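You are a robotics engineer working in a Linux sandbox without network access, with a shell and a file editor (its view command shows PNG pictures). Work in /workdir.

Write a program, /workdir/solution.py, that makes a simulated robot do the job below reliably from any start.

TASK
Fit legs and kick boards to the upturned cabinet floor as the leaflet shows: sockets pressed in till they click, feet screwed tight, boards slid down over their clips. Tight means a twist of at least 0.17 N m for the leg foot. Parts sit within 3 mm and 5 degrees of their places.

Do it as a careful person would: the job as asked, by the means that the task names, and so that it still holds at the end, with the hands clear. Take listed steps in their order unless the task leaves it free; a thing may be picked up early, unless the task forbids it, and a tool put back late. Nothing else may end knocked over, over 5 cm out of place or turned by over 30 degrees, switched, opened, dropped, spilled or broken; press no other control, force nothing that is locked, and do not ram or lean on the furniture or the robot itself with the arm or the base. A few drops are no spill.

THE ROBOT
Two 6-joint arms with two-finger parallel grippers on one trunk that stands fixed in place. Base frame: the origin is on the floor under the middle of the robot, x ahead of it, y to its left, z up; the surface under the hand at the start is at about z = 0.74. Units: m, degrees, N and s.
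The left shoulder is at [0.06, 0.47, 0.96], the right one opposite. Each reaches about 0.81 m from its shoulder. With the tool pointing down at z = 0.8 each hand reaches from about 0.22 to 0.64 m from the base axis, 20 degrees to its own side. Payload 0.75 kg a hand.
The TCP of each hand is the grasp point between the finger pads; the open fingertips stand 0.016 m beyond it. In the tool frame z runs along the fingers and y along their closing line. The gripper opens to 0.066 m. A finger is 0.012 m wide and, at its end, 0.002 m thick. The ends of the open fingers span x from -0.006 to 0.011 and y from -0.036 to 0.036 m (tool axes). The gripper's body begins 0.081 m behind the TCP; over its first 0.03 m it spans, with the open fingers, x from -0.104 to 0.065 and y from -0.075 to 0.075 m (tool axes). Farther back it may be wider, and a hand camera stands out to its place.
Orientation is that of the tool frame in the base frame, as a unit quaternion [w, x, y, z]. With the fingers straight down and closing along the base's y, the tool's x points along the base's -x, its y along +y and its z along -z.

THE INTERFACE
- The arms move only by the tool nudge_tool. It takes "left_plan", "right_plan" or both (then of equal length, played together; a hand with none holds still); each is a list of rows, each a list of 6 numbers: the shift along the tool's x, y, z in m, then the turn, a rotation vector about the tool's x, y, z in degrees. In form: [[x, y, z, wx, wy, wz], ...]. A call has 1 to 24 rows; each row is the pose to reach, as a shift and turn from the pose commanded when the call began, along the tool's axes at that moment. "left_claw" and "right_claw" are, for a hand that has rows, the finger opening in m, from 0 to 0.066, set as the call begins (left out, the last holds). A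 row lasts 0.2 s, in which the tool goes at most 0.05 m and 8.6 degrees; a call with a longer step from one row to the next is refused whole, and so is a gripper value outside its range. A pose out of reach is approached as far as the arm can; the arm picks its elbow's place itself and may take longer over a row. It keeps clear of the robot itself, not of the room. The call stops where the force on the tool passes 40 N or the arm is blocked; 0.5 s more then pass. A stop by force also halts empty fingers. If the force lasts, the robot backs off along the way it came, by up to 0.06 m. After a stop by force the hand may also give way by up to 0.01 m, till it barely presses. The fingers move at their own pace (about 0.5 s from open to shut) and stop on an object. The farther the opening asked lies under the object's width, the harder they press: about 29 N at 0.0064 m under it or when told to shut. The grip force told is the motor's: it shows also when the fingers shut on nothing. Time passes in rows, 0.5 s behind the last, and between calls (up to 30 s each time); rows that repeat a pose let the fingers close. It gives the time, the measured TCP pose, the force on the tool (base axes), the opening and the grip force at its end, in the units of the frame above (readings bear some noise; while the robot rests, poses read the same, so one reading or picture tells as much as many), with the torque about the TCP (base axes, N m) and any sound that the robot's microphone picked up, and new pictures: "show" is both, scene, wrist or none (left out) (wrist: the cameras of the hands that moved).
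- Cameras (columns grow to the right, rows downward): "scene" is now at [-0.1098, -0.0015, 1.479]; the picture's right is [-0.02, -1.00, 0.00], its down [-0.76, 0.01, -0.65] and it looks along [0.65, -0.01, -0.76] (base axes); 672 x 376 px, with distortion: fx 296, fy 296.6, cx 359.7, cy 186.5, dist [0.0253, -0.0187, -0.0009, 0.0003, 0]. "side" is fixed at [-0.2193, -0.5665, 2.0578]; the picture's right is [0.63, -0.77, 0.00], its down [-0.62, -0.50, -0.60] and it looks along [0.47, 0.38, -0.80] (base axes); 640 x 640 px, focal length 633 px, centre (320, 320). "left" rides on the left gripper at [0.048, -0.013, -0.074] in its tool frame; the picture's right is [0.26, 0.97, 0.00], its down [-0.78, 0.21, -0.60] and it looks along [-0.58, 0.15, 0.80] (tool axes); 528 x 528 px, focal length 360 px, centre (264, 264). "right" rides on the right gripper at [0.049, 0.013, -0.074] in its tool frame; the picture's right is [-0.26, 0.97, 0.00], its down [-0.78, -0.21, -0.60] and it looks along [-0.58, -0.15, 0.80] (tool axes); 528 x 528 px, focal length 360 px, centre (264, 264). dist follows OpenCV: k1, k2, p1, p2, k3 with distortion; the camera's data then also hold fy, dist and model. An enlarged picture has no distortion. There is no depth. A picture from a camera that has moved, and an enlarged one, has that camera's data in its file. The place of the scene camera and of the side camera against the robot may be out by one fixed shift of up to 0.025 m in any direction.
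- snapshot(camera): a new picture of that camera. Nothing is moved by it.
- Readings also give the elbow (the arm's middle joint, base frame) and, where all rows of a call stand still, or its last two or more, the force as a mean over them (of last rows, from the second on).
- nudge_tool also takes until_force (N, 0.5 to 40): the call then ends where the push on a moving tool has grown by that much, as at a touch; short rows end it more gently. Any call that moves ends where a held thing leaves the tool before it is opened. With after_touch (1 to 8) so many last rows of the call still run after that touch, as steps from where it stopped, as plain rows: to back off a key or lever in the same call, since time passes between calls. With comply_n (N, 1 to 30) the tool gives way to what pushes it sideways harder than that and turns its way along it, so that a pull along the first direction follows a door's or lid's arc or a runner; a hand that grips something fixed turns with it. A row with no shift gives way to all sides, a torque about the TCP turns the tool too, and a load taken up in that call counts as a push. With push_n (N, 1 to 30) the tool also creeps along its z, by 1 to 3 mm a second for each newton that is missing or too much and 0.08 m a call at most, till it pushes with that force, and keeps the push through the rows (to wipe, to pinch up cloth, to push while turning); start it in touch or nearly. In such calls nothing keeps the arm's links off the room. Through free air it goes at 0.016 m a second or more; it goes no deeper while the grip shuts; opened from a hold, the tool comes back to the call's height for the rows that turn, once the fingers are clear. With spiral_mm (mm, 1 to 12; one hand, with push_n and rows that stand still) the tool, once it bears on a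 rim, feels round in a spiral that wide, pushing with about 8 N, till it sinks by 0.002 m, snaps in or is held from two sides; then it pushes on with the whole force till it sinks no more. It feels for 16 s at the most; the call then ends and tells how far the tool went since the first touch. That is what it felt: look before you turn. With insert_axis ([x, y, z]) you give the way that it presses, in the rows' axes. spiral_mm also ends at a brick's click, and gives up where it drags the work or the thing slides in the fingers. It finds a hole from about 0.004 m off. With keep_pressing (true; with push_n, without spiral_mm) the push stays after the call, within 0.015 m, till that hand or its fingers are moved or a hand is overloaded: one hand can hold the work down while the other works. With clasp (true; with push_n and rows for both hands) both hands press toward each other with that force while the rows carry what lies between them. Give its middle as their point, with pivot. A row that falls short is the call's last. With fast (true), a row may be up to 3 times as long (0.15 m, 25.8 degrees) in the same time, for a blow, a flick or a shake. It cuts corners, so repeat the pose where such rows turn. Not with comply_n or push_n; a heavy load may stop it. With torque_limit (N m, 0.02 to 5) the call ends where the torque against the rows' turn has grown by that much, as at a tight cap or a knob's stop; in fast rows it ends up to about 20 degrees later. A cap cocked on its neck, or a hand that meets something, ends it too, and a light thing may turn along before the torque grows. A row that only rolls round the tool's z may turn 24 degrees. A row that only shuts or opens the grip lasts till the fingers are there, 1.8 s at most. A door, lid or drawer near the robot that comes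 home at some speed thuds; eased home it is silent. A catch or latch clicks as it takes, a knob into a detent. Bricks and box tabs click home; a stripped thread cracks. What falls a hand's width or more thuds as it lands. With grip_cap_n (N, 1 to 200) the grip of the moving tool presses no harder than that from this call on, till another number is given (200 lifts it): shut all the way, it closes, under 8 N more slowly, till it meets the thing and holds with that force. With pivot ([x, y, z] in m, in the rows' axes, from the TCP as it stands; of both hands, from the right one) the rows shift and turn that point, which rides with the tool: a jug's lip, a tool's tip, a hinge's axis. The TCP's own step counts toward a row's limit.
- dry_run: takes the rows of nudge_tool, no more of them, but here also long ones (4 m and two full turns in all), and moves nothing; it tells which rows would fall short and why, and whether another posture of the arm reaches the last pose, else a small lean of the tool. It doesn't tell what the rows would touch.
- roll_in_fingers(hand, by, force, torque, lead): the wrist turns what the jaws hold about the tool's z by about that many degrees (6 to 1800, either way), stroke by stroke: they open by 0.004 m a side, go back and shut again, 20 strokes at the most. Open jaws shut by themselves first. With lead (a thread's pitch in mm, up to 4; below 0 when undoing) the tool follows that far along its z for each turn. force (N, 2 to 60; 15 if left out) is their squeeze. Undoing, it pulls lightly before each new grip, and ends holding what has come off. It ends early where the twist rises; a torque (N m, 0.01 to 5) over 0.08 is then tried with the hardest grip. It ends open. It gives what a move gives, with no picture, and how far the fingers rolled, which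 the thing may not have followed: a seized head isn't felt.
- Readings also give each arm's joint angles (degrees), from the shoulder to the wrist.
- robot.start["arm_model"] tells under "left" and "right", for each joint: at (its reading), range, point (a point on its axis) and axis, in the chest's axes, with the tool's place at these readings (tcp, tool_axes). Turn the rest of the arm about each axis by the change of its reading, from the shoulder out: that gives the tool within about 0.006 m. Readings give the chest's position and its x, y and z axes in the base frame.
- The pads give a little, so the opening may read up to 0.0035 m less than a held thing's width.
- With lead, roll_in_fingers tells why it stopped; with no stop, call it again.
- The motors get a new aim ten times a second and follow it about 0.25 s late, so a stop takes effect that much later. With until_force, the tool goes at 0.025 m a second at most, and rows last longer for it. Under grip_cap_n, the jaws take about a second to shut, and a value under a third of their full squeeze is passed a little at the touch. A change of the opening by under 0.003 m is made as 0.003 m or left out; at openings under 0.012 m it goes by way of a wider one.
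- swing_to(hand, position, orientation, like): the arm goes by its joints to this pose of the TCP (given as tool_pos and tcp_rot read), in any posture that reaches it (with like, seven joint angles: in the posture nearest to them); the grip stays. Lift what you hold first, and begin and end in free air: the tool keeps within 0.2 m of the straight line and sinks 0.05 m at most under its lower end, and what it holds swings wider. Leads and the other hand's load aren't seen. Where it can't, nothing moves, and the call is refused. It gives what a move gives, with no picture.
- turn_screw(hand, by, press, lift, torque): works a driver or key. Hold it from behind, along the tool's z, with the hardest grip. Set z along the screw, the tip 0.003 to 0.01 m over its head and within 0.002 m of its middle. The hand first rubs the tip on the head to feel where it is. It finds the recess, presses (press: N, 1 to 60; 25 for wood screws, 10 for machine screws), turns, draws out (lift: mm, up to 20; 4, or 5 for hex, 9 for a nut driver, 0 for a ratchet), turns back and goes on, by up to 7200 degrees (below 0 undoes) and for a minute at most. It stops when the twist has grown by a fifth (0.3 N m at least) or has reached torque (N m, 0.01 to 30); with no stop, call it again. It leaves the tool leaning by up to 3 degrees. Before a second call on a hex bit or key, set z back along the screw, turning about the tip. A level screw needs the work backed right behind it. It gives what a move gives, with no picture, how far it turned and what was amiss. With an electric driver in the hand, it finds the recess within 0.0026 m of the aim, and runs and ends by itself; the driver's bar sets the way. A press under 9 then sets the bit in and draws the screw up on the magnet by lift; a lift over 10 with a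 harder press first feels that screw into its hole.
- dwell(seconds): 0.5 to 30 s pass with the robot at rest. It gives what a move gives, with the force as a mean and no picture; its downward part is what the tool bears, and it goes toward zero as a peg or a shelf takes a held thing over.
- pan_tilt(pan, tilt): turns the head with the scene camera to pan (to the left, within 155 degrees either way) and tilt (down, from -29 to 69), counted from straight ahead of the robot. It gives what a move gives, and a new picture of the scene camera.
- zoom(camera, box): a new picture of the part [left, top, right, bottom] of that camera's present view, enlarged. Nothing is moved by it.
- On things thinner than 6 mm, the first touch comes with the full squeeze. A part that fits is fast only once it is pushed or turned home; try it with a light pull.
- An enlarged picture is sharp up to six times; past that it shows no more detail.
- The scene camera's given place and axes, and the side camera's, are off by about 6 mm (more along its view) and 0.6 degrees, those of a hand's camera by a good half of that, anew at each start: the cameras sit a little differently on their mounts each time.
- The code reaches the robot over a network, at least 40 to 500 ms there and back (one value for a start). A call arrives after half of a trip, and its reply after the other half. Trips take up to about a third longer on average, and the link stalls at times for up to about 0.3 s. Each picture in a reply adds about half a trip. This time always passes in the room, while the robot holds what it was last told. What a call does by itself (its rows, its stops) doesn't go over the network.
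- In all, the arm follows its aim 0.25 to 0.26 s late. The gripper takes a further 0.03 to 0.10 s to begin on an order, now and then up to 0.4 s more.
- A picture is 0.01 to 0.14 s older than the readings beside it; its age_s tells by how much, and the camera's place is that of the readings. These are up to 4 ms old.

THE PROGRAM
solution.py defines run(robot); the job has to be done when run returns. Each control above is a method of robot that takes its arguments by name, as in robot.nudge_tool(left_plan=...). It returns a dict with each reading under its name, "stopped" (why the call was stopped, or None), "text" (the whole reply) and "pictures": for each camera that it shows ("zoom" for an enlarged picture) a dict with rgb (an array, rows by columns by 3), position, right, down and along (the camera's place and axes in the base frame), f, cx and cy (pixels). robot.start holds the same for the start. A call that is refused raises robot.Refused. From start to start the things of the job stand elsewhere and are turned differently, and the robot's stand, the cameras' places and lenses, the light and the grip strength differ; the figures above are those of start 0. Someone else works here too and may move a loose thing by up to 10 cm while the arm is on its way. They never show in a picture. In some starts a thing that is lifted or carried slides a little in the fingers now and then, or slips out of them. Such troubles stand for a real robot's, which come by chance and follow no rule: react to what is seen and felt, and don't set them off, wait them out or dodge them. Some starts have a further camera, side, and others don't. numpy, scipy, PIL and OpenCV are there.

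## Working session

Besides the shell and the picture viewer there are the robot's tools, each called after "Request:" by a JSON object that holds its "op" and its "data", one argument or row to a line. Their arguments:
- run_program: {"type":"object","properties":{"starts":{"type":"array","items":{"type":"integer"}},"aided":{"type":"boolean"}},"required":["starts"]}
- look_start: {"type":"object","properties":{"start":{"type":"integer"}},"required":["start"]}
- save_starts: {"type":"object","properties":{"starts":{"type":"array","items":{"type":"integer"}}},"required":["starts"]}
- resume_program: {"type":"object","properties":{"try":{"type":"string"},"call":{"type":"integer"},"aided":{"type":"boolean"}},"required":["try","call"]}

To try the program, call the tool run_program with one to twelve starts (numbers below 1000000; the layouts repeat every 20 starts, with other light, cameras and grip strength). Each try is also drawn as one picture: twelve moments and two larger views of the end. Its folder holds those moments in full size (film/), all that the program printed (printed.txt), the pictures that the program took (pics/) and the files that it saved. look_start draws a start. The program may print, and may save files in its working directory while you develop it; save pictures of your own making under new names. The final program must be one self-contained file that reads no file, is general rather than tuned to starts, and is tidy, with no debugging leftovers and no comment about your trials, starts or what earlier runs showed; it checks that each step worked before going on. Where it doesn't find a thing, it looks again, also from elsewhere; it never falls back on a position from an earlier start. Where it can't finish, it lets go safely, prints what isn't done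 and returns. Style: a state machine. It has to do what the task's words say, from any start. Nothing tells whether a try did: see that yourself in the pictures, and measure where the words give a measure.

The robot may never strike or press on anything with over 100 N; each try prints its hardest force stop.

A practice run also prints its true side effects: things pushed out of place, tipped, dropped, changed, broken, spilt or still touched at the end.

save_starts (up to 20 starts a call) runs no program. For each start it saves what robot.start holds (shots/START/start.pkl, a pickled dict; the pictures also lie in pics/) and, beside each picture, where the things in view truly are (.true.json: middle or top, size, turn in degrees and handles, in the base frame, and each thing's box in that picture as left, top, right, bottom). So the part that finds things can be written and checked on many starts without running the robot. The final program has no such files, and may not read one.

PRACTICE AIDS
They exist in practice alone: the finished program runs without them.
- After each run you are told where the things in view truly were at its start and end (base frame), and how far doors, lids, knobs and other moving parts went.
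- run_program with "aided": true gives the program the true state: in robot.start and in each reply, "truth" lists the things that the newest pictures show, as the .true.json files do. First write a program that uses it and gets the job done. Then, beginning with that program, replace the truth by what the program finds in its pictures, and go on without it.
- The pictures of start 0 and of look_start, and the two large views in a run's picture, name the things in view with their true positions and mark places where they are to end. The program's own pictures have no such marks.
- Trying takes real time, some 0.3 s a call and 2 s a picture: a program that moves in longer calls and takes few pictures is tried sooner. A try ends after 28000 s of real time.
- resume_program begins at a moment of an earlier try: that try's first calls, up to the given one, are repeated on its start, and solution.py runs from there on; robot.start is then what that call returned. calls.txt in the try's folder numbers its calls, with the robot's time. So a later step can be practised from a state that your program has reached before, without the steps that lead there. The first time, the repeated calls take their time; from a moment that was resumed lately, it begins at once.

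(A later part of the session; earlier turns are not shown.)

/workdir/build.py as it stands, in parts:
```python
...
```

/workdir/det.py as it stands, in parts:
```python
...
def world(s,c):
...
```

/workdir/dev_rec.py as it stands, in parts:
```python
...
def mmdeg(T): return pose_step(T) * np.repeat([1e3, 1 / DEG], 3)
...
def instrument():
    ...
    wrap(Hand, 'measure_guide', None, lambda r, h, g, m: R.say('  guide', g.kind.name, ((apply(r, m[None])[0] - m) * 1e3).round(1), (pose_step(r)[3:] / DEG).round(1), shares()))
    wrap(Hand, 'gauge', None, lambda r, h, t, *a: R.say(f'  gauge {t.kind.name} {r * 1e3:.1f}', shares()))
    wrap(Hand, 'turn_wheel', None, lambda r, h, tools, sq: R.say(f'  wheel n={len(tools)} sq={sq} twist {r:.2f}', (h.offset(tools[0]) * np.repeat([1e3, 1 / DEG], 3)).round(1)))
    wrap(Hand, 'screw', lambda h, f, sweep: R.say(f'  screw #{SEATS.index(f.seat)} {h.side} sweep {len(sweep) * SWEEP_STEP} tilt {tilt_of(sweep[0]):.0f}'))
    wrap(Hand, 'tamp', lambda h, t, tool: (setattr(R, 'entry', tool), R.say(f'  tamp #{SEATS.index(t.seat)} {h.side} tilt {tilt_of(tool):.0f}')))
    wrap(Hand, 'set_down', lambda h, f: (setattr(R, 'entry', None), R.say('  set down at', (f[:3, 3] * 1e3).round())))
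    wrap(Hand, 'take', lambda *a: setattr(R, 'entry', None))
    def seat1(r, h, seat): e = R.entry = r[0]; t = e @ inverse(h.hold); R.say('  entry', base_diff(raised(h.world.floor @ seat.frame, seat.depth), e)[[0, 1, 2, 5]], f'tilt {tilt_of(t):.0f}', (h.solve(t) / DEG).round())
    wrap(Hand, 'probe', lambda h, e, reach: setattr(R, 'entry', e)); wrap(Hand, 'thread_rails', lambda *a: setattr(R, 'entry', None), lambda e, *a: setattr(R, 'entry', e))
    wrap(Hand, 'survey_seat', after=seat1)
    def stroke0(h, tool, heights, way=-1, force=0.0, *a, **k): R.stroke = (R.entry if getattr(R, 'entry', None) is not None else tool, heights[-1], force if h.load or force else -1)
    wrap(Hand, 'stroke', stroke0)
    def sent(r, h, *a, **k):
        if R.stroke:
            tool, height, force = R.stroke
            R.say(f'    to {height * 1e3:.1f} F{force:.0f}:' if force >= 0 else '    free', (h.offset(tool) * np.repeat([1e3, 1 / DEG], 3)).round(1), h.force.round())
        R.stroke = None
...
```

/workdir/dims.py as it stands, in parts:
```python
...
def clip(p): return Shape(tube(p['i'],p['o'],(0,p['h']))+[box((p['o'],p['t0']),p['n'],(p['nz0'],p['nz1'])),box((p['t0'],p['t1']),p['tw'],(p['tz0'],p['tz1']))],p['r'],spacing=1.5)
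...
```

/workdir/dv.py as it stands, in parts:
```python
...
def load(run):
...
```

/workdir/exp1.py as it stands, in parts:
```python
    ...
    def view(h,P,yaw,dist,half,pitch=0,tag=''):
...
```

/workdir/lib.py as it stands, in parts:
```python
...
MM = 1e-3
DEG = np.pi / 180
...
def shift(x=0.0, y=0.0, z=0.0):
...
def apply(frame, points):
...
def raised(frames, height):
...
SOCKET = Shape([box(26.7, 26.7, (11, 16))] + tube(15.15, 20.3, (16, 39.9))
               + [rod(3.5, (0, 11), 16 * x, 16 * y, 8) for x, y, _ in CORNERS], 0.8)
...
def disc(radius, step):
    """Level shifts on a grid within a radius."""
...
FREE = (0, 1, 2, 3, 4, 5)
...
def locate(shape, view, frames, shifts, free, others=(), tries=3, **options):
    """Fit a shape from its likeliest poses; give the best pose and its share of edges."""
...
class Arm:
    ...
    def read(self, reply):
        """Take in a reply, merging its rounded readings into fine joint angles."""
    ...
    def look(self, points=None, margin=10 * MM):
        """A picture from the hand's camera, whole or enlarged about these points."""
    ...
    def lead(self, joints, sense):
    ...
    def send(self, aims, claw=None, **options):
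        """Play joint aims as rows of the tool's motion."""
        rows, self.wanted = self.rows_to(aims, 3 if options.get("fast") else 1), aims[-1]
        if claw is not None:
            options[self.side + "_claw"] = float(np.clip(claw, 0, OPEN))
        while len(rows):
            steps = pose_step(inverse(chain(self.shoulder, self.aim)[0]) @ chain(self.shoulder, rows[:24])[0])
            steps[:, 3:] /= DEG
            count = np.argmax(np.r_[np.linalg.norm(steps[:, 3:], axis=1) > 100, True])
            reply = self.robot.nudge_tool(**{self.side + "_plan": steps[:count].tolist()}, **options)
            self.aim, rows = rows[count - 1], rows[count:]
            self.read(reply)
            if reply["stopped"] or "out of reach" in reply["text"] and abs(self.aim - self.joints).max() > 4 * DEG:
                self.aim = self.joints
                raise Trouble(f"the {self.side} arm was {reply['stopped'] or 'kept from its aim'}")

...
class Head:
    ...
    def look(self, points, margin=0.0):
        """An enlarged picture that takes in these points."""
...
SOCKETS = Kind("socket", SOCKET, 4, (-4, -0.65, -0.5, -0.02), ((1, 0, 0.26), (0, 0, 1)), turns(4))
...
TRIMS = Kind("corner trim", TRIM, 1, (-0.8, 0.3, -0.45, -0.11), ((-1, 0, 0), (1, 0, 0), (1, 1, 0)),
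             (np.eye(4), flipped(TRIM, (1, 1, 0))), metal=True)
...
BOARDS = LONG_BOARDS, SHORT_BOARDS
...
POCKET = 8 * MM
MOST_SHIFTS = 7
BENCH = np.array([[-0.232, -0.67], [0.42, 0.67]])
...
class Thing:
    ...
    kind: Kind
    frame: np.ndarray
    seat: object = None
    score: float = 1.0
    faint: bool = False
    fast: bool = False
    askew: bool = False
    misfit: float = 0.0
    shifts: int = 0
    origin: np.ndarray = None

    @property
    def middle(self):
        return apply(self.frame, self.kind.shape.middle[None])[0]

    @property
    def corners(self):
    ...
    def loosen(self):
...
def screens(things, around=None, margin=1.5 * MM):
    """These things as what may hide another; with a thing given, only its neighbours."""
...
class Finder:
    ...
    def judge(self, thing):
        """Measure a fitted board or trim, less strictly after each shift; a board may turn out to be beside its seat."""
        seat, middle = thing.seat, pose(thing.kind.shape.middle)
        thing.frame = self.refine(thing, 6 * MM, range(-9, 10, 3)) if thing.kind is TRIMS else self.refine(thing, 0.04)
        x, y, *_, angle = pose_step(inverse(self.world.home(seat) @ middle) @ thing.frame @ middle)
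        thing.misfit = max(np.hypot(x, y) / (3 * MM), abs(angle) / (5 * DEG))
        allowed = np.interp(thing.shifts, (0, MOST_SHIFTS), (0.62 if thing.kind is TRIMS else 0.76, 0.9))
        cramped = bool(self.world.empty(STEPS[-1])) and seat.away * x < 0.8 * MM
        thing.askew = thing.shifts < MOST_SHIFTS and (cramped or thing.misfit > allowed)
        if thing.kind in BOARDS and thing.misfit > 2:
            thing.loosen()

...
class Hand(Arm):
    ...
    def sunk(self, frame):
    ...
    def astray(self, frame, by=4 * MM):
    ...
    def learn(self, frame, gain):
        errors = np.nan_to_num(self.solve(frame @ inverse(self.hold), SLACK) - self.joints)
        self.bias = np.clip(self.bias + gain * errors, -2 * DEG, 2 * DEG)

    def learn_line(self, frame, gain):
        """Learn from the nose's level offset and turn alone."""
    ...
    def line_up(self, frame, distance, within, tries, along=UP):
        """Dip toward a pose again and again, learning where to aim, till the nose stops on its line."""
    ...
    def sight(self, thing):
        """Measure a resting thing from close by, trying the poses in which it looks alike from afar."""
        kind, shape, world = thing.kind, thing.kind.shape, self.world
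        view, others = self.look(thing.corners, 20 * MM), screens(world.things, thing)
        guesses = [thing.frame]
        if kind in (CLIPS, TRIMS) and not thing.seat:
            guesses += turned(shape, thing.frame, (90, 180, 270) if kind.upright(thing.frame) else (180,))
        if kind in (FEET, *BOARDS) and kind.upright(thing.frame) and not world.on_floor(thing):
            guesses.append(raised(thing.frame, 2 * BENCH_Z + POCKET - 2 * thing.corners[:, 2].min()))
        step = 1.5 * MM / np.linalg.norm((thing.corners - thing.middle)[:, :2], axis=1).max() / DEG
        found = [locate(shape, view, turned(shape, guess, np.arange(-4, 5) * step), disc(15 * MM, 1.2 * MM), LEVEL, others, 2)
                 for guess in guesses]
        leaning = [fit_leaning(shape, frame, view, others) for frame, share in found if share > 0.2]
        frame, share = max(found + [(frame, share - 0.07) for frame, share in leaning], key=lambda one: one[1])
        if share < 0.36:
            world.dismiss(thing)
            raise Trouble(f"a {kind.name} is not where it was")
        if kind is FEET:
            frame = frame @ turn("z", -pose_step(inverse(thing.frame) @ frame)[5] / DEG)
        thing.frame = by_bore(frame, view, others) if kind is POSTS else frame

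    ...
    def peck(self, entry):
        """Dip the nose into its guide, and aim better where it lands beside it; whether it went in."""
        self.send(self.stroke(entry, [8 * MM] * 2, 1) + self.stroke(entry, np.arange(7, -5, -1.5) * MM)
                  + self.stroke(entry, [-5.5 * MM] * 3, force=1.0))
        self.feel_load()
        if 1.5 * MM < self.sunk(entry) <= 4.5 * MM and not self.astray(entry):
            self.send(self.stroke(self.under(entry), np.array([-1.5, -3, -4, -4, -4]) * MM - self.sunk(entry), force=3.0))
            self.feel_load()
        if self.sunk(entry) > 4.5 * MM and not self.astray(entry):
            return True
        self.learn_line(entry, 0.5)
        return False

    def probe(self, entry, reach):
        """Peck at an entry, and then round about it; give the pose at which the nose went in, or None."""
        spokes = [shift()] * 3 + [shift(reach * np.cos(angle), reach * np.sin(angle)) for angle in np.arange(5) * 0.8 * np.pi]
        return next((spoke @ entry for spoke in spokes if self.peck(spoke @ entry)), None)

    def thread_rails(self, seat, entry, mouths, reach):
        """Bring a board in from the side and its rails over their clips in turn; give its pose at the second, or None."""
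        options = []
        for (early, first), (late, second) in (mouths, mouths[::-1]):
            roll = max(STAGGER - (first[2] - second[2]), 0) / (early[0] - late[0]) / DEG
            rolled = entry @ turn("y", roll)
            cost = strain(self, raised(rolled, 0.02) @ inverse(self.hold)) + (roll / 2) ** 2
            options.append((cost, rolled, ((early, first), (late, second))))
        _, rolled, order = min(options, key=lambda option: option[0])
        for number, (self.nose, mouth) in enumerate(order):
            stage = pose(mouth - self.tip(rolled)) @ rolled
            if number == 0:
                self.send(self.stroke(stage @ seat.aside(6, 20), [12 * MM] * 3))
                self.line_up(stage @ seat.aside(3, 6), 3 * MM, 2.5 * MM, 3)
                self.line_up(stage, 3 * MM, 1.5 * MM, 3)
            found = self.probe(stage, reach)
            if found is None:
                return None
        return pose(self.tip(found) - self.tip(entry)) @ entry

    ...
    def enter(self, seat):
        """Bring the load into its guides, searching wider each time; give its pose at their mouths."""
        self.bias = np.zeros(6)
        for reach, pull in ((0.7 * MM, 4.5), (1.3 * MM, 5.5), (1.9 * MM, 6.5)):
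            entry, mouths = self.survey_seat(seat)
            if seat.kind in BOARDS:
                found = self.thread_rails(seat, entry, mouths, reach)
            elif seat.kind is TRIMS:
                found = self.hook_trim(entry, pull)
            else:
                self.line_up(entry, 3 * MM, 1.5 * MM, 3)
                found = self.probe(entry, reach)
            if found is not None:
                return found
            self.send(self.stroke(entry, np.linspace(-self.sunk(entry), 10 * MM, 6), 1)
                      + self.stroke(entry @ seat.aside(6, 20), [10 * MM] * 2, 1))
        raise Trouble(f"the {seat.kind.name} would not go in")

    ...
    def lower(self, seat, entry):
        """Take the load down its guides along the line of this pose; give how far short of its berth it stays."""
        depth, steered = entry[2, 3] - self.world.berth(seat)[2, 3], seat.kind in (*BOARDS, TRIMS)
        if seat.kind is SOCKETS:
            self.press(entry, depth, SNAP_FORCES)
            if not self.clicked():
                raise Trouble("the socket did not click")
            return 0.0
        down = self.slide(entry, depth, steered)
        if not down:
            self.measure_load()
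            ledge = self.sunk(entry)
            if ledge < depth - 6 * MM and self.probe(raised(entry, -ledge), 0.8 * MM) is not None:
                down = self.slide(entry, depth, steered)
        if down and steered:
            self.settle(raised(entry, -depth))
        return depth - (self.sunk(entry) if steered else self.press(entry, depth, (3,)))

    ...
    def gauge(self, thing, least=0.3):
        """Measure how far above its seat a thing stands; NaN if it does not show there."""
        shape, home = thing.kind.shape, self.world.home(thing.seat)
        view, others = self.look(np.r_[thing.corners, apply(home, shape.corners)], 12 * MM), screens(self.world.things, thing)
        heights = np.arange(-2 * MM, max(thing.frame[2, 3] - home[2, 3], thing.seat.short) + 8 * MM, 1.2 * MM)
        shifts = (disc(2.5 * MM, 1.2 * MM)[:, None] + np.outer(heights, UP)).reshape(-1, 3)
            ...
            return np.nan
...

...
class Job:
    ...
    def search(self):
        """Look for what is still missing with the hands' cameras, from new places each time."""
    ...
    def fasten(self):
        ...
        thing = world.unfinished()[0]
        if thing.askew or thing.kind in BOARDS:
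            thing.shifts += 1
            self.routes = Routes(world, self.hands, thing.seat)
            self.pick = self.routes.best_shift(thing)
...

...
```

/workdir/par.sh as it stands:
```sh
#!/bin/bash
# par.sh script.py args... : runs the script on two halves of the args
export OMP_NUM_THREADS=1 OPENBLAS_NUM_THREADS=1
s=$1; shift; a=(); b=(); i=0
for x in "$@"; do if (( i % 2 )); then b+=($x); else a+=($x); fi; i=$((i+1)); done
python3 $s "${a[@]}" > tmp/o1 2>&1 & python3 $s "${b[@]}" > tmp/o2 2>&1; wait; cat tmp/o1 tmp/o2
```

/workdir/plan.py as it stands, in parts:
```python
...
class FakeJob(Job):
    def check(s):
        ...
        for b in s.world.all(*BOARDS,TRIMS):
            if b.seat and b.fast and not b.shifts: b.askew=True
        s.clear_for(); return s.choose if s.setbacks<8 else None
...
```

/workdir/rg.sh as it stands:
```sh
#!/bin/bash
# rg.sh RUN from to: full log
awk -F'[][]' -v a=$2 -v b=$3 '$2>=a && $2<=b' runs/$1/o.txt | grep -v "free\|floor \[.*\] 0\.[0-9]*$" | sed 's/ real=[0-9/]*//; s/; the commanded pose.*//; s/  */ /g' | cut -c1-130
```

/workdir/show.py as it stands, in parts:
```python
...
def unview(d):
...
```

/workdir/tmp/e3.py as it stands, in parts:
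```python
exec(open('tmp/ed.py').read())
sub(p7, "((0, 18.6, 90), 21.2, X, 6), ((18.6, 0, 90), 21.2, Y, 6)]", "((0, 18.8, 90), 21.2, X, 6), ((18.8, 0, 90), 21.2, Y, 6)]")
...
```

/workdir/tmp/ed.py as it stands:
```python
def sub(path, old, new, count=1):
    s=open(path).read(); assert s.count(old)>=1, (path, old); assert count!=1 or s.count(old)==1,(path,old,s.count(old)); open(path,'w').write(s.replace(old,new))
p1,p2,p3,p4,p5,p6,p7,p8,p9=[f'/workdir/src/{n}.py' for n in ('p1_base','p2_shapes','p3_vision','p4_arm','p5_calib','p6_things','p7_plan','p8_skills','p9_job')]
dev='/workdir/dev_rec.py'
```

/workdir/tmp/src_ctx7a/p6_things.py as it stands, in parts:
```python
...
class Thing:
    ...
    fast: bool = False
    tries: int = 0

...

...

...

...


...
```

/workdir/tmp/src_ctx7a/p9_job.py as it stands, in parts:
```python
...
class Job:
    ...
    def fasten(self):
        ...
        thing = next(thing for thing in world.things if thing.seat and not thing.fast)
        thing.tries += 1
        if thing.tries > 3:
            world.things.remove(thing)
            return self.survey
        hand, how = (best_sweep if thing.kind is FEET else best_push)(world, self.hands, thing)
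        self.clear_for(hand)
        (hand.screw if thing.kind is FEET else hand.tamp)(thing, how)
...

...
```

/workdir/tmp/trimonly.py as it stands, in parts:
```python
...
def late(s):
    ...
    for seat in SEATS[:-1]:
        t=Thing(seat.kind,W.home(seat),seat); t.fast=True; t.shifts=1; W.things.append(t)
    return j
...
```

```bash
cd /workdir && f(){ awk -F'[][]' -v a=$2 -v b=$3 '$2>=a && $2<=b' runs/031_start$1/o.txt | grep -v "free\|floor" | cut -c1-110; echo; }; f 35 708 740; f 40 640 675; for r in runs/031_*; do python3 - $r <<'EOF'
import re,sys
cur=None; out=[]
for l in open(sys.argv[1]+'/o.txt'):
    if ' == ' in l:
        if cur and cur['p']: out.append(cur)
        cur=dict(p=[],e='',n=l.split()[0]) if 'board #' in l else None
    if not cur: continue
    if 'entry' in l: cur['e']=' t'+l.split('tilt ')[1].split()[0]
    m=re.search(r'to (-?[\d.]+) F(\d+): \[(.*?)\] \[(.*?)\]',l)
    if m and m[2]=='1': cur['p'].append(f"{-float(m[3].split()[2]):.0f}")
print(' ',sys.argv[1][-2:], ' | '.join((c['n'] if len(c['p'])>6 else '')+c['e']+' '+','.join(c['p']) for c in out))
EOF
done
```

```text
[708]   gauge foot 0.5 0.65
[710]   wheel n=7 sq=14 twist 0.19 [ 2.9  1.2 10.1  0.6 -0.9  0.3]
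[712]   wheel n=7 sq=14 twist 0.27 [ 3.   1.6  8.7  0.7 -1.   0. ]
[713]   gauge foot -0.3 0.64
[715]   wheel n=7 sq=16 twist 0.25 [ 1.5 -0.1  6.5  0.3 -0.5  0.3]
[717]   wheel n=7 sq=16 twist 0.14 [ 1.1  1.4  4.   0.2 -0.6 -0.1]
[718]   gauge foot nan 0.63
[718] >>> Setback: the foot was not made out on its post.
[726] == inspect t=1660 real=1852/1477 mem=281
[728]   gauge foot 1.4 0.74
[738]   NEW [('foot', 409, -323, 0.8, 'up'), ('foot', 636, -248, 0.84, 'up')] missing []
[738] == fasten t=1671 real=1864/1487 mem=281
[738]   screw #13 right sweep 335 tilt 0

[640]   wheel n=36 sq=4 twist 0.00 [ 2.8 -1.4 17.7 -1.  -1.5 -0.2]
[641]   gauge foot 0.4 0.68
[643]   wheel n=7 sq=12 twist 0.24 [ 4.5 -2.5 10.5 -0.8 -1.  -0.1]
[645]   wheel n=7 sq=12 twist 0.19 [ 1.9 -0.3  3.3 -0.5 -0.6  0.3]
[646]   gauge foot 1.2 0.64
[648]    !! nudge_tool None stopped in row 4 (left hand): the held thing left the tool; the commanded pose is 
[650]   wheel n=36 sq=4 twist 0.00 [ 0.9 -1.6  8.5 -0.3 -0.7  0.2]
[651]   gauge foot nan 0.29
[651] >>> Setback: the foot was not made out on its post.
[657] == inspect t=1472 real=1615/1252 mem=282
[659]   gauge foot 1.7 0.60
[669]   NEW [('foot', 614, -280, 0.83, 'up'), ('foot', 557, -425, 0.79, 'up'), ('foot', 275, -109, 0.83, 'up')
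[669] == fasten t=1483 real=1626/1262 mem=282
[669]   screw #12 left sweep 165 tilt 10
[672]   gauge foot 1.7 0.66

  24  t10 6,9 |  t1 11,12
  26  t20 8,7 |  t1 5,7,6
  28  t22 6,6 |  t11 6,5
  35  t10 5,5 |  t2 7,6,-3,8
  38  t15 4,5,1,9 |  t6 7,5,-7,6
  40  t2 6,7 |  t0 5,4
  43  t10 8,7 |  t5 9,8
  45  t31 8,-1 |  t20 8,9
```

```bash
cd /workdir && grep -h -B2 -A1 "held thing left" runs/031_*/o.txt | grep "wheel\|left the" | cut -c1-100 | head -70; grep -h "left the tool" runs/031_*/o.txt | head -1; grep -c "left the tool" runs/031_*/o.txt
```

```text
[587]   wheel n=23 sq=4 twist 0.06 [ 1.6 -0.1  3.8 -0.1 -0.1  0.3]
[589]    !! nudge_tool None stopped in row 19 (left hand): the held thing left the tool; the command
[590]   wheel n=23 sq=4 twist 0.00 [ 4.1 -4.3 20.  -1.  -1.6 -0.2]
[620]   wheel n=23 sq=4 twist -0.01 [ 1.  -0.8  5.5 -0.4 -0.4  0.1]
[623]    !! nudge_tool None stopped in row 7 (left hand): the held thing left the tool; the commande
[625]   wheel n=23 sq=4 twist 0.00 [ 0.1 -0.   3.1 -0.6 -0.2  0.2]
[165]    !! nudge_tool None stopped in row 17 (left hand): the held thing left the tool; the command
[165] >>> Setback: the left arm was stopped in row 17 (left hand): the held thing left the tool; the
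[694]   wheel n=7 sq=12 twist 0.07 [-0.6  0.6  0.  -0.  -0.1 -0.1]
[696]   wheel n=7 sq=12 twist 0.03 [-0.2  1.1  1.4 -0.1 -0.3  0.3]
[699]    !! nudge_tool None stopped in row 7 (right hand): the held thing left the tool; the command
[702]   wheel n=67 sq=4 twist 0.00 [ 2.   1.5  9.8  0.6 -0.9  0.2]
[746]    !! nudge_tool None stopped in row 4 (right hand): the held thing left the tool; the command
[750]   wheel n=67 sq=4 twist 0.00 [ 4.4  1.4  7.1  0.4 -1.1 -0.5]
[839]   wheel n=26 sq=4 twist 0.05 [-1.8 -0.   0.5 -0.1  0.1  0.1]
[842]    !! nudge_tool None stopped in row 10 (right hand): the held thing left the tool; the comman
[844]   wheel n=26 sq=4 twist 0.00 [ 1.2  2.4 17.3  1.3 -1.2  0.2]
[636]   wheel n=7 sq=12 twist 0.04 [-1.7  0.8 -5.8  0.5  0.3 -0.1]
[638]   wheel n=7 sq=12 twist 0.11 [-1.3 -0.   1.4  0.1  0.1  0.3]
[639]    !! nudge_tool None stopped in row 16 (left hand): the held thing left the tool; the command
[640]   wheel n=36 sq=4 twist 0.00 [ 2.8 -1.4 17.7 -1.  -1.5 -0.2]
[645]   wheel n=7 sq=12 twist 0.19 [ 1.9 -0.3  3.3 -0.5 -0.6  0.3]
[648]    !! nudge_tool None stopped in row 4 (left hand): the held thing left the tool; the commande
[650]   wheel n=36 sq=4 twist 0.00 [ 0.9 -1.6  8.5 -0.3 -0.7  0.2]
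[926]   wheel n=67 sq=4 twist 0.08 [ 0.3 -0.3 -5.9 -0.4  0.3 -0.1]
[929]    !! nudge_tool None stopped in row 6 (right hand): the held thing left the tool; the command
[931]   wheel n=67 sq=4 twist 0.00 [ 0.3  2.3  9.9  0.6 -0.6  0. ]
[812]   wheel n=31 sq=4 twist 0.09 [ 0.3  1.4 -0.4  0.2 -0.2 -0.1]
[814]    !! nudge_tool None stopped in row 14 (right hand): the held thing left the tool; the comman
[815]   wheel n=31 sq=4 twist 0.00 [ 1.8  1.8 19.7  1.3 -1.5  0.3]
[575]   wheel n=21 sq=4 twist 0.08 [ 1.9  0.2  1.9  0.  -0.2  0.3]
[577]    !! nudge_tool None stopped in row 24 (left hand): the held thing left the tool; the command
[578]   wheel n=21 sq=4 twist 0.00 [ 3.8 -1.7 19.5 -1.1 -1.4  0.2]
[589]    !! nudge_tool None stopped in row 19 (left hand): the held thing left the tool; the commanded pose is now the measured one
runs/031_start24/o.txt:2
runs/031_start26/o.txt:0
runs/031_start28/o.txt:2
runs/031_start35/o.txt:2
runs/031_start38/o.txt:1
runs/031_start40/o.txt:3
runs/031_start43/o.txt:1
runs/031_start45/o.txt:1
```

```bash
cd /workdir && python3 lg.py 031_start24 586 593 | cut -c1-150; python3 lg.py 031_start40 637 643 | cut -c1-150; python3 lg.py 031_start28 163 167 | cut -c1-150;  python3 lg.py 031_start43 811 816 | cut -c1-150
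```

```text
586 nudge l 14 0.066 t=1379.2 [586.4  84.3 860.3] [-46.2  52.7  53.1  41.1  50.7 -66.9] F [-4.  4.  1.] M [ 0.    0.01 -0.04] gap 66.0 0.0 
587 nudge l 3 0.066 t=1380.5 [587.6  85.1 869.6] [-47.5  58.   40.9  41.8  63.  -72.7] F [-5.  6.  0.] M [-0.01  0.01  0.  ] gap 66.0 0.1 
588 zoom {'camera': 'left', 'box': [134, 0, 437, 303]}
589 nudge l 24 0.0 t=1385.9 [586.   87.3 856.5] [-35.6  44.4  69.8 -10.7  25.3  20.3] F [ 1. -2.  0.] M [0.01 0.01 0.03] gap 46.0 3.5 
590 nudge l 12 0.066 t=1389.5 [589.9  81.1 884.9] [-47.6  57.   40.5  42.2  62.7 -72.7] F [-4.  4.  1.] M [-0.05 -0.01 -0.01] gap 66.0 0.0 
591 zoom {'camera': 'left', 'box': [171, 0, 463, 292]}
592 nudge l 24 0.0 t=1395.4 [588.4  77.9 883.3] [-30.6  48.   58.6 -34.3  43.1  61.8] F [-4.  2.  6.] M [-0.02  0.05  0.03] gap 0.0 25.8 
593 nudge l 7 0.0 t=1397.5 [588.2  78.3 883.4] [-27.3  63.9  27.4 -36.4  72.3  76.5] F [-6.  2.  6.] M [-0.11  0.03  0.05] gap 0.0 26.1 
637 nudge l 15 0.0 t=1430.8 [542.6 130.  855.7] [-38.3  57.8  35.6   9.9  84.8 -54.8] F [ 6. -4.  2.] M [0.13 0.12 0.11] gap 47.4 10.2 
638 nudge l 9 0.066 t=1433.4 [542.4 130.7 860.7] [-38.4  61.   28.2  10.5  90.9 -84.7] F [-6.  5. -0.] M [-0.06  0.01 -0.11] gap 66.0 0.0 
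639 nudge l 16 0.0 t=1437.3 [543.1 126.4 853.8] [-36.9  55.5  40.3   5.1  79.9   6.4] F [ 3. -2.  0.] M [-0.02  0.11  0.26] gap 45.9 4.7 
640 nudge l 10 0.066 t=1440.1 [546.3 129.5 877. ] [-38.3  59.4  28.3  10.5  90.5 -84.1] F [-7.  6. -1.] M [-0.02  0.02 -0.06] gap 66.0 0.0 
641 zoom {'camera': 'left', 'box': [158, 69, 393, 303]}
642 nudge l 15 0.0 t=1443.9 [547.6 127.6 878.7] [-38.1  56.   34.7   9.8  85.  -55. ] F [-1.  0.  8.] M [-0.03 -0.01  0.24] gap 25.8 8.0 
643 nudge l 9 0.066 t=1446.5 [548.  128.3 869.8] [-38.3  62.   24.7  10.4  92.1 -84. ] F [ 3. -1.  0.] M [ 0.03  0.03 -0.04] gap 65.7 0.0 
163 nudge l 8  t=329.4 [499.8 207.7 820.9] [-29.9  40.4  75.1  -3.8  64.4 -18.8] F [ 1.  0. -2.] M [ 0.   -0.08 -0.02] gap 39.8 32.9 
164 zoom {'camera': 'left', 'box': [119, 20, 442, 343]}
165 nudge l 18  t=334.6 [488.1 107.4 825.7] [-39.3  51.1  53.7  -4.2  75.7 -41.3] F [ 3. -4.  0.] M [0.02 0.03 0.  ] gap 0.0 23.5 
166 nudge l 4 0.008 t=336.2 [487.5 107.6 827.1] [-39.3  51.1  53.5  -4.2  76.2 -41.2] F [-4.  4.  0.] M [-0.03 -0.05 -0.01] gap 7.9 0.1 
167 nudge l 8  t=338.3 [489.3 104.9 885.5] [-39.3  47.2  49.5  -4.3  82.5 -41.6] F [ 0. -1. -2.] M [-0.07 -0.02  0.04] gap 7.9 0.1 
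811 nudge r 14 0.066 t=1973.1 [511.5 -72.1 863.7] [ 41.1  48.1  53.6   4.2  61.9 -32.8] F [-6. -5.  1.] M [ 0.   -0.03 -0.03] gap 65.9 0.1 
812 nudge r 7 0.066 t=1975.2 [509.7 -70.  865.8] [ 38.7  60.3  29.7  11.8  83.7 -83.4] F [3. 3. 0.] M [-0.02  0.03 -0.05] gap 65.9 0.1 
813 zoom {'camera': 'right', 'box': [124, 57, 415, 348]}
814 nudge r 24 0.0 t=1979.2 [510.7 -72.2 858.3] [ 39.9  50.7  49.8   8.1  66.  -50.7] F [3. 4. 1.] M [-0.08  0.03 -0.02] gap 46.3 3.1 
815 nudge r 9 0.066 t=1981.9 [510.9 -69.9 884.6] [ 38.7  58.   30.7  11.9  83.4 -84. ] F [-7. -5. -0.] M [ 0.    0.01 -0.06] gap 66.0 0.1 
816 zoom {'camera': 'right', 'box': [144, 30, 398, 283]}
```

```bash
cd /workdir && cat > tmp/e4.py <<'EOF'
exec(open('tmp/ed.py').read())
sub(p4, '''                self.aim = self.joints
''', '''                self.aim = self.joints + self.lead(self.joints, 0)
''')
sub(p8, '''        self.bias = np.clip(self.bias + gain * errors, -2 * DEG, 2 * DEG)
''', '''        bias = self.bias + gain * errors
        self.bias = bias / max(1, abs(bias).max() / (2.5 * DEG))
''')
sub(p8, '''        """Dip the nose into its guide, and aim better where it lands beside it; whether it went in."""
''', '''        """Dip the nose into its guide; whether it went in. A socket's pegs are tight from the start."""
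        hint, enough = np.array((1.0, 2.3) if self.load.kind is SOCKETS else (1.5, 4.5)) * MM
''')
sub(p8, '''        if 1.5 * MM < self.sunk(entry) <= 4.5 * MM and not self.astray(entry):
''', '''        if hint < self.sunk(entry) <= 4.5 * MM and not self.astray(entry):
''')
sub(p8, '''        if self.sunk(entry) > 4.5 * MM and not self.astray(entry):
            return True
        self.learn_line(entry, 0.5)
        return False
''', '''        return self.sunk(entry) > enough and not self.astray(entry)
''')
sub(p8, '''    def probe(self, entry, reach):
        """Peck at an entry, and then round about it; give the pose at which the nose went in, or None."""
        spokes = [shift()] * 3 + [shift(reach * np.cos(angle), reach * np.sin(angle)) for angle in np.arange(5) * 0.8 * np.pi]
        return next((spoke @ entry for spoke in spokes if self.peck(spoke @ entry)), None)
''', '''    def probe(self, entry, reach, guided=False):
        """Peck at an entry, and then round about it; give the pose at which the nose went in, or None.

        The aim is learnt in free air, unless the load is already in a guide.
        """
        spokes = [shift()] * 3 + [shift(reach * np.cos(angle), reach * np.sin(angle)) for angle in np.arange(5) * 0.8 * np.pi]
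        for aim in np.array(spokes) @ entry:
            if not guided:
                self.line_up(aim, 3.5 * MM, 1.4 * MM, 3)
            if self.peck(aim):
                return aim
            if guided:
                self.learn_line(aim, 0.4)
        return None
''')
sub(p8, '''                self.line_up(stage, 3 * MM, 1.5 * MM, 3)
            found = self.probe(stage, reach)
''', '''            found = self.probe(stage, reach, guided=number > 0)
''')
sub(p8, '''                self.line_up(entry, 3 * MM, 1.5 * MM, 3)
                found = self.probe''', '''                found = self.probe''')
sub(p8, "self.probe(raised(entry, -ledge), 0.8 * MM) is not None", "self.probe(raised(entry, -ledge), 0.8 * MM, guided=True) is not None")
sub(dev, "lambda h, e, reach: setattr(R, 'entry', e)", "lambda h, e, *a, **k: setattr(R, 'entry', e)")
EOF
python3 tmp/e4.py; python3 build.py lib; ./par.sh plan.py 3 5; ./rg.sh 031_start38 143 226 | grep -v "free\|floor" | cut -c1-140
```

```text
3 169s mem=241 n=27 rows=7136 calls=601 r l down r l down r l down r r r l l down r l down r l down r l down r cl11l50c6 down r r swr80/50 r swr135/25 r swr155/20 r swr335/0 lo16r0c0 reseat-lor0c1.0w16o24 sh17r5c0 reseat-shr0c1.0w16o24 co18r35c1 tampr0 reseat-cor5c9.9w21o29 <<All parts are fitted.>>
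5 85s mem=246 n=21 rows=5662 calls=481 l l l so3l25c5 down l l l l l l l l l l swl335/0 l swl105/40 r swl335/0 r swl335/0 lo16r30c1 reseat-lol0c1.0w16o24 sh17r25c0 reseat-shr15c1.2w16o24 co18r0c0 down co18l20c0 tampr0 reseat-cor5c10.0w21o29 <<All parts are fitted.>>
[148] GONE [('socket', [541.0, -93.0], np.float64(0.64))]
[154] NEW [('socket', 547, -68, 0.46, 'LYING')] missing []
[154] == inspect t=310 mem=291
[157] gauge socket nan 0.46
[162] == socket #1 right at [547. -68. 783.] tilt 60 cost 2.0 t=330 mem=291
[165] >>> Setback: a socket is not where it was.
[178] NEW [('socket', 566, -64, 0.38, 'up')] missing []
[178] == socket #1 right at [566. -64. 778.] tilt 30 cost 0.6 t=354 mem=291
[181] >>> Setback: a socket is not where it was.
[194] NEW [('socket', 569, -68, 0.36, 'up')] missing []
[194] == socket #1 right at [569. -68. 767.] tilt 30 cost 0.7 t=377 mem=291
[197] seen [ 5.2 -3.9 2.3 -5.8 1.4 3.5] 0.40
[197] == socket #1 right at [575. -70. 769.] tilt 34 cost 1.1 t=389 mem=291
[199] seen [ 0.9 0.3 0. 0. -0. -0.1] 0.51
[204] >>> Setback: the fingers did not close on the socket.
[211] == socket #1 right at [577. -68. 769.] tilt 34 cost 1.3 t=417 mem=291
[214] seen [-5.8 3.2 0. -0. 0. -4.7] 0.44
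[214] == socket #1 right at [571. -65. 769.] tilt 34 cost 1.4 t=427 mem=291
[219] seen [-5.6 0.3 0. -0. -0. 2.6] 0.42
[223] >>> Setback: the fingers did not close on the socket.
```

```bash
cd /workdir && ./rg.sh 031_start38 141 160 | grep floor; ./rg.sh 031_start38 223 262 | grep -v "free\|floor" | cut -c1-140; python3 show.py 031_start38 157 165 197 199 214 219
```

```text
[223] >>> Setback: the fingers did not close on the socket.
[230] == socket #1 right at [567. -64. 769.] tilt 34 cost 1.3 t=461 mem=291
[233] seen [ 6.5 -1. 0. 0. 0. -0.1] 0.41
[233] == socket #1 right at [573. -65. 769.] tilt 39 cost 1.3 t=471 mem=291
[235] seen [-0.7 1.4 0. 0. -0. -2.3] 0.43
[241] in hand [ 0.52 -0.26 -8.11 1.5 -5.63 -1.6 ] gap 40.0 0.88
[245] in hand [ 0.03 -0.02 0.02 -0.21 0.17 0.1 ] gap 40.0 0.86
[246] entry [-1.24 0.71 0.1 -0.1 ] tilt 46 [28. 59. 57. 54. 46. 91.]
[247] to 0.0 F0: [ 0.7 0.3 2.2 0.1 -0.3 -0.2] [-4. -2. 1.]
[248] to -5.5 F1: [ 1.8 2.3 0.2 0.5 -0.4 0.3] [-4. -3. 4.]
[249] to -5.5 F1: [ 1.1 1. 0.2 0.4 -0.5 0.2] [-6. -2. 5.]
[250] to -5.5 F1: [-0.5 0.2 0. 0.4 -0.2 -0.1] [-2. -3. 5.]
[251] to -5.5 F1: [ 2. 0.4 -0.1 0.3 -0.1 -0. ] [-6. -4. 6.]
[252] to -5.5 F1: [ 1.6 -0.5 0.1 0.5 -0.4 -0.3] [ 1. -0. 4.]
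[253] to -5.5 F1: [-1. -0.6 -1. 0.6 -0.3 0.2] [-2. -1. 3.]
[254] to -5.5 F1: [ 2. -0.6 0.2 0.5 -0.6 0.1] [-0. -2. 6.]
[255] to -5.5 F1: [-1.9 -2.1 -2.4 0.3 -0.3 -0.2] [-6. -3. 3.]
[256] to -6.4 F3: [-1.9 -2.2 -3.8 0.3 -0.3 -0.3] [0. 2. 4.]
[257] to 10.0 F0: [-3. -2.6 9.5 -0.4 0.6 0.2] [ 5. 3. -3.]
[259] in hand [-0.05 -0.12 -0.09 -0.03 -0.22 0.33] gap 40.0 0.87
[260] entry [-3.5 -1.93 0.49 -0.53] tilt 46 [28. 58. 59. 55. 45. 89.]
[261] to 0.0 F0: [-0.1 2.1 8. 0.4 -0.5 0.4] [-0. 1. 0.]
[262] to 0.0 F0: [-1.3 0.1 4.5 0. -0.2 -0.1] [-1. -0. 2.]
```

View /workdir/tmp/s.jpg

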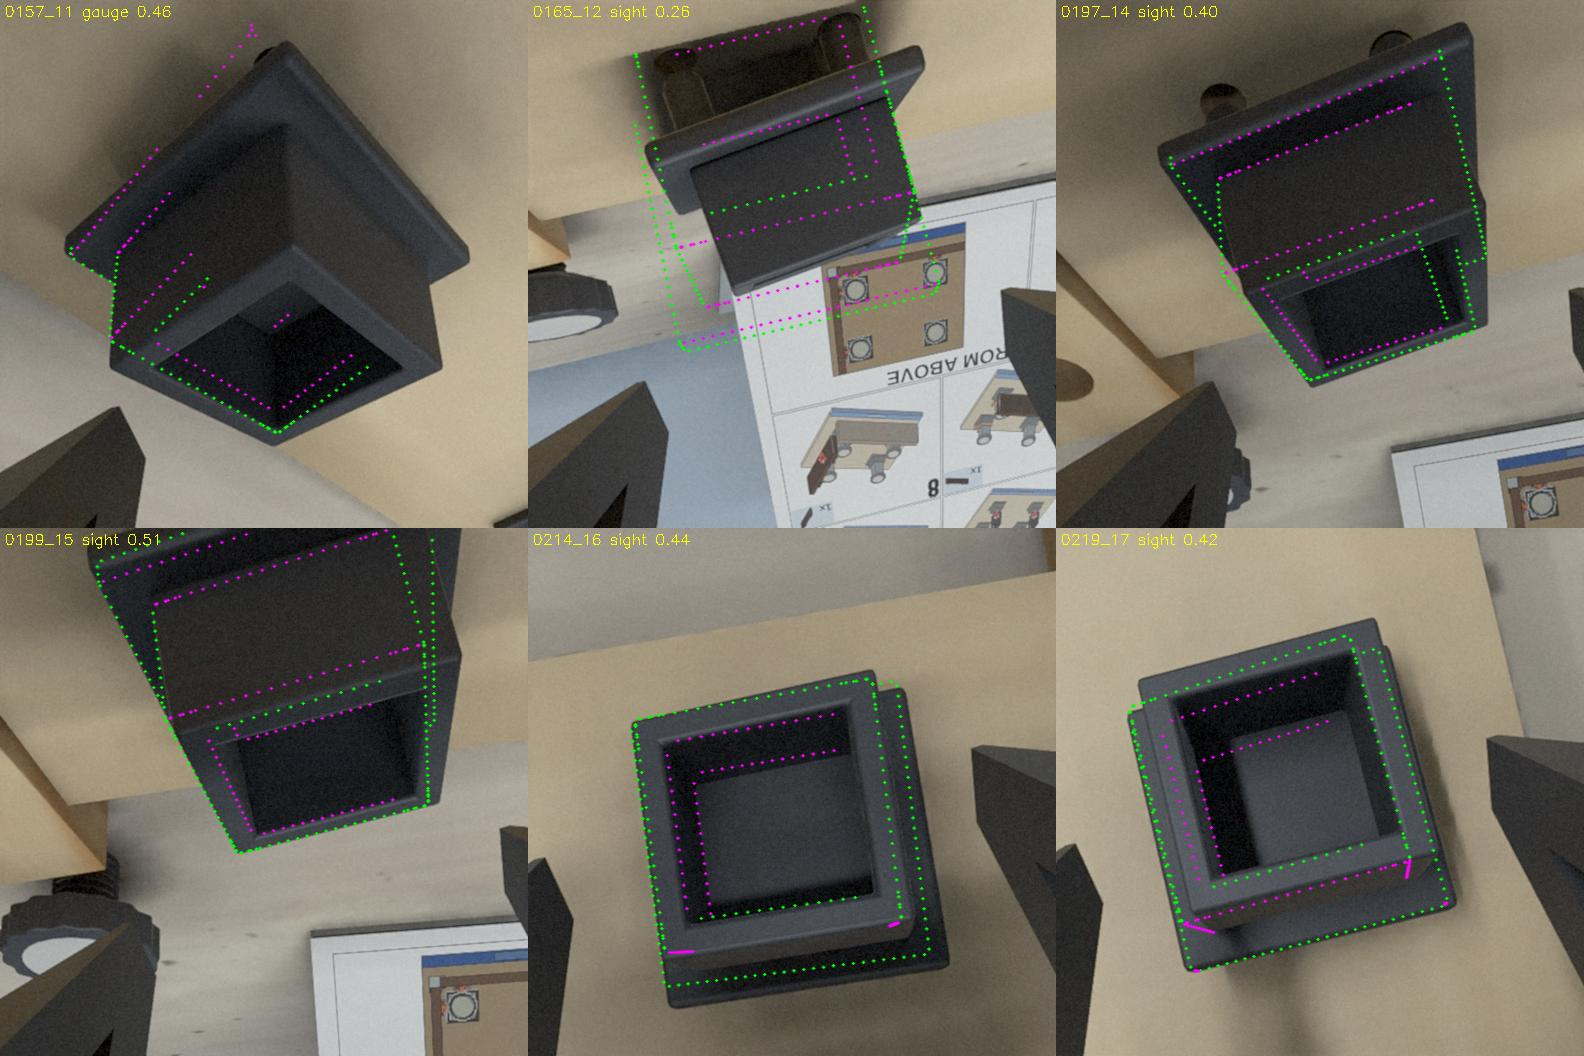

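```bash
cd /workdir && cat > tmp/e5.py <<'EOF'
exec(open('tmp/ed.py').read())
sub(p8, '''        view, others = self.look(np.r_[thing.corners, apply(home, shape.corners)], 12 * MM), screens(self.world.things, thing)
''', '''        view = self.look(np.r_[thing.corners, apply(home, shape.corners)], 12 * MM)
        others = screens([other for other in self.world.things if other.seat or other.kind is not thing.kind], thing)
''')
sub(p8, '''        frame, share = max(found + [(frame, share - 0.07) for frame, share in leaning], key=lambda one: one[1])
''', '''        frame, share = max(found + [(frame, share - 0.07) for frame, share in leaning], key=lambda one: one[1])
        if 0.25 < share < 0.55:
            ray = (thing.middle - view.eye) / (thing.middle - view.eye)[2]
            heights = np.outer(np.arange(-14, 15, 3.5) * MM, ray)
            perched = locate(shape, view, [frame], (heights[:, None] + disc(7 * MM, 1.2 * MM)).reshape(-1, 3), FREE, others, 6)
            frame, share = perched if perched[1] > max(share + 0.15, 0.55) else (frame, share)
''')
sub(p9, '''        if thing.askew or thing.kind in BOARDS:
            thing.shifts += 1
''', '''        thing.tries += 1
        if thing.kind is SOCKETS and thing.tries % 3 == 0:
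            thing.loosen()
            return self.choose
        if thing.askew or thing.kind in BOARDS:
''')
for p in (p6,):
    s=open(p).read().replace('thing.shifts','thing.tries').replace('    shifts: int = 0','    tries: int = 0').replace('MOST_SHIFTS = 7','MOST_TRIES = 8').replace('MOST_SHIFTS','MOST_TRIES').replace('after each shift','after each try'); open(p,'w').write(s)
for p in (dev,'/workdir/plan.py','/workdir/tmp/trimonly.py'):
    s=open(p).read().replace('t.shifts','t.tries').replace('b.shifts','b.tries'); open(p,'w').write(s)
sub('/workdir/plan.py','not b.tries','b.tries<1+(b.kind is TRIMS)')
sub(p6, "(0, MOST_TRIES), (0.62", "(1, MOST_TRIES), (0.62")
EOF
python3 tmp/e5.py; python3 build.py lib; cat show.py; cat > tmp/t4.py <<'EOF'
import sys; sys.path.insert(0,'/workdir')
from show import *
import time
run='031_start38'
for n in (197,199,214,219,233,165,181):
    f=sorted(glob.glob(f'runs/{run}/f{n:04d}_*.pkl'))[0]; d=pickle.load(open(f,'rb')); v=unview(d['views'][0])
    frame,share=d['found'],d['share']; mid=apply(frame,SOCKET.middle[None])[0]; t0=time.time()
    ray=(mid-v.eye)/(mid-v.eye)[2]; heights=np.outer(np.arange(-14,15,3.5)*MM,ray)
    p=locate(SOCKET,v,[frame],(heights[:,None]+disc(7*MM,1.2*MM)).reshape(-1,3),FREE,(),6)
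    print(n,round(share,2),round(p[1],2),mmdeg(p[0]).round(1),round(time.time()-t0,1))
EOF
python3 tmp/t4.py
```

```text
"""show.py RUN call[_k] ... : overlays of the fits made at these calls -> tmp/s.jpg"""
from dv import *
import sys
def unview(d):
    v=View(dict(d,rgb=cv2.imdecode(d['png'],1)),d['frame']); v.d=d
    if 'gap' in d: v.screens=[(Hulls(finger(1,d['gap'])+finger(-1,d['gap'])),d['tool'],2.5*MM)]
    return v
def fits(run,pat):
    for f in sorted(glob.glob(f'runs/{run}/f{pat or "[0-9]"}*.pkl'),key=lambda f:(f.split('/')[-1][:5],int(f.split('_')[-1][:-4]))):
        d=pickle.load(open(f,'rb')); d['views']=[unview(v) for v in d['views']]; d['others']=[(KINDS[n].shape,fr,m) for n,fr,m in d['others']]; d['shape']=KINDS[d['kind']].shape; d['name']=f.split('/')[-1][1:-4]
        yield d
if __name__=='__main__':
    ims=[]
    for c in sys.argv[2:]:
        for d in fits(sys.argv[1],c.zfill(4) if '_' not in c else c.split('_')[0].zfill(4)+'_'+c.split('_')[1]):
            for v in d['views']:
                I=draw(v,[(d['shape'],d['found'])],1,d['others']); cv2.putText(I,f"{d['name']} {d['who']} {d['share']:.2f}",(4,16),0,.5,(255,255,0),1); ims.append(I)
    grid(ims,min(len(ims),3 if len(ims)<7 else 4),'tmp/s.jpg',1 if len(ims)<7 else .8)
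197 0.4 0.86 [564.1 -69.9 755.6  -7.1   8.8  -3.4] 0.1
199 0.51 0.88 [564.1 -69.5 756.5  -7.2   8.7  -3.4] 0.1
214 0.44 0.85 [565.6 -67.9 756.7  -8.1   7.9  -3.5] 0.1
219 0.42 0.85 [564.9 -67.  757.1  -7.3   8.5  -3. ] 0.1
233 0.41 0.86 [566.7 -67.2 756.8  -8.1   7.5  -3.3] 0.1
165 0.26 0.39 [ 590.7  -65.6  779.6 -144.3    0.6  106.9] 0.1
181 0.36 0.7 [563.7 -68.3 756.1   2.4  10.7  87.1] 0.1
```

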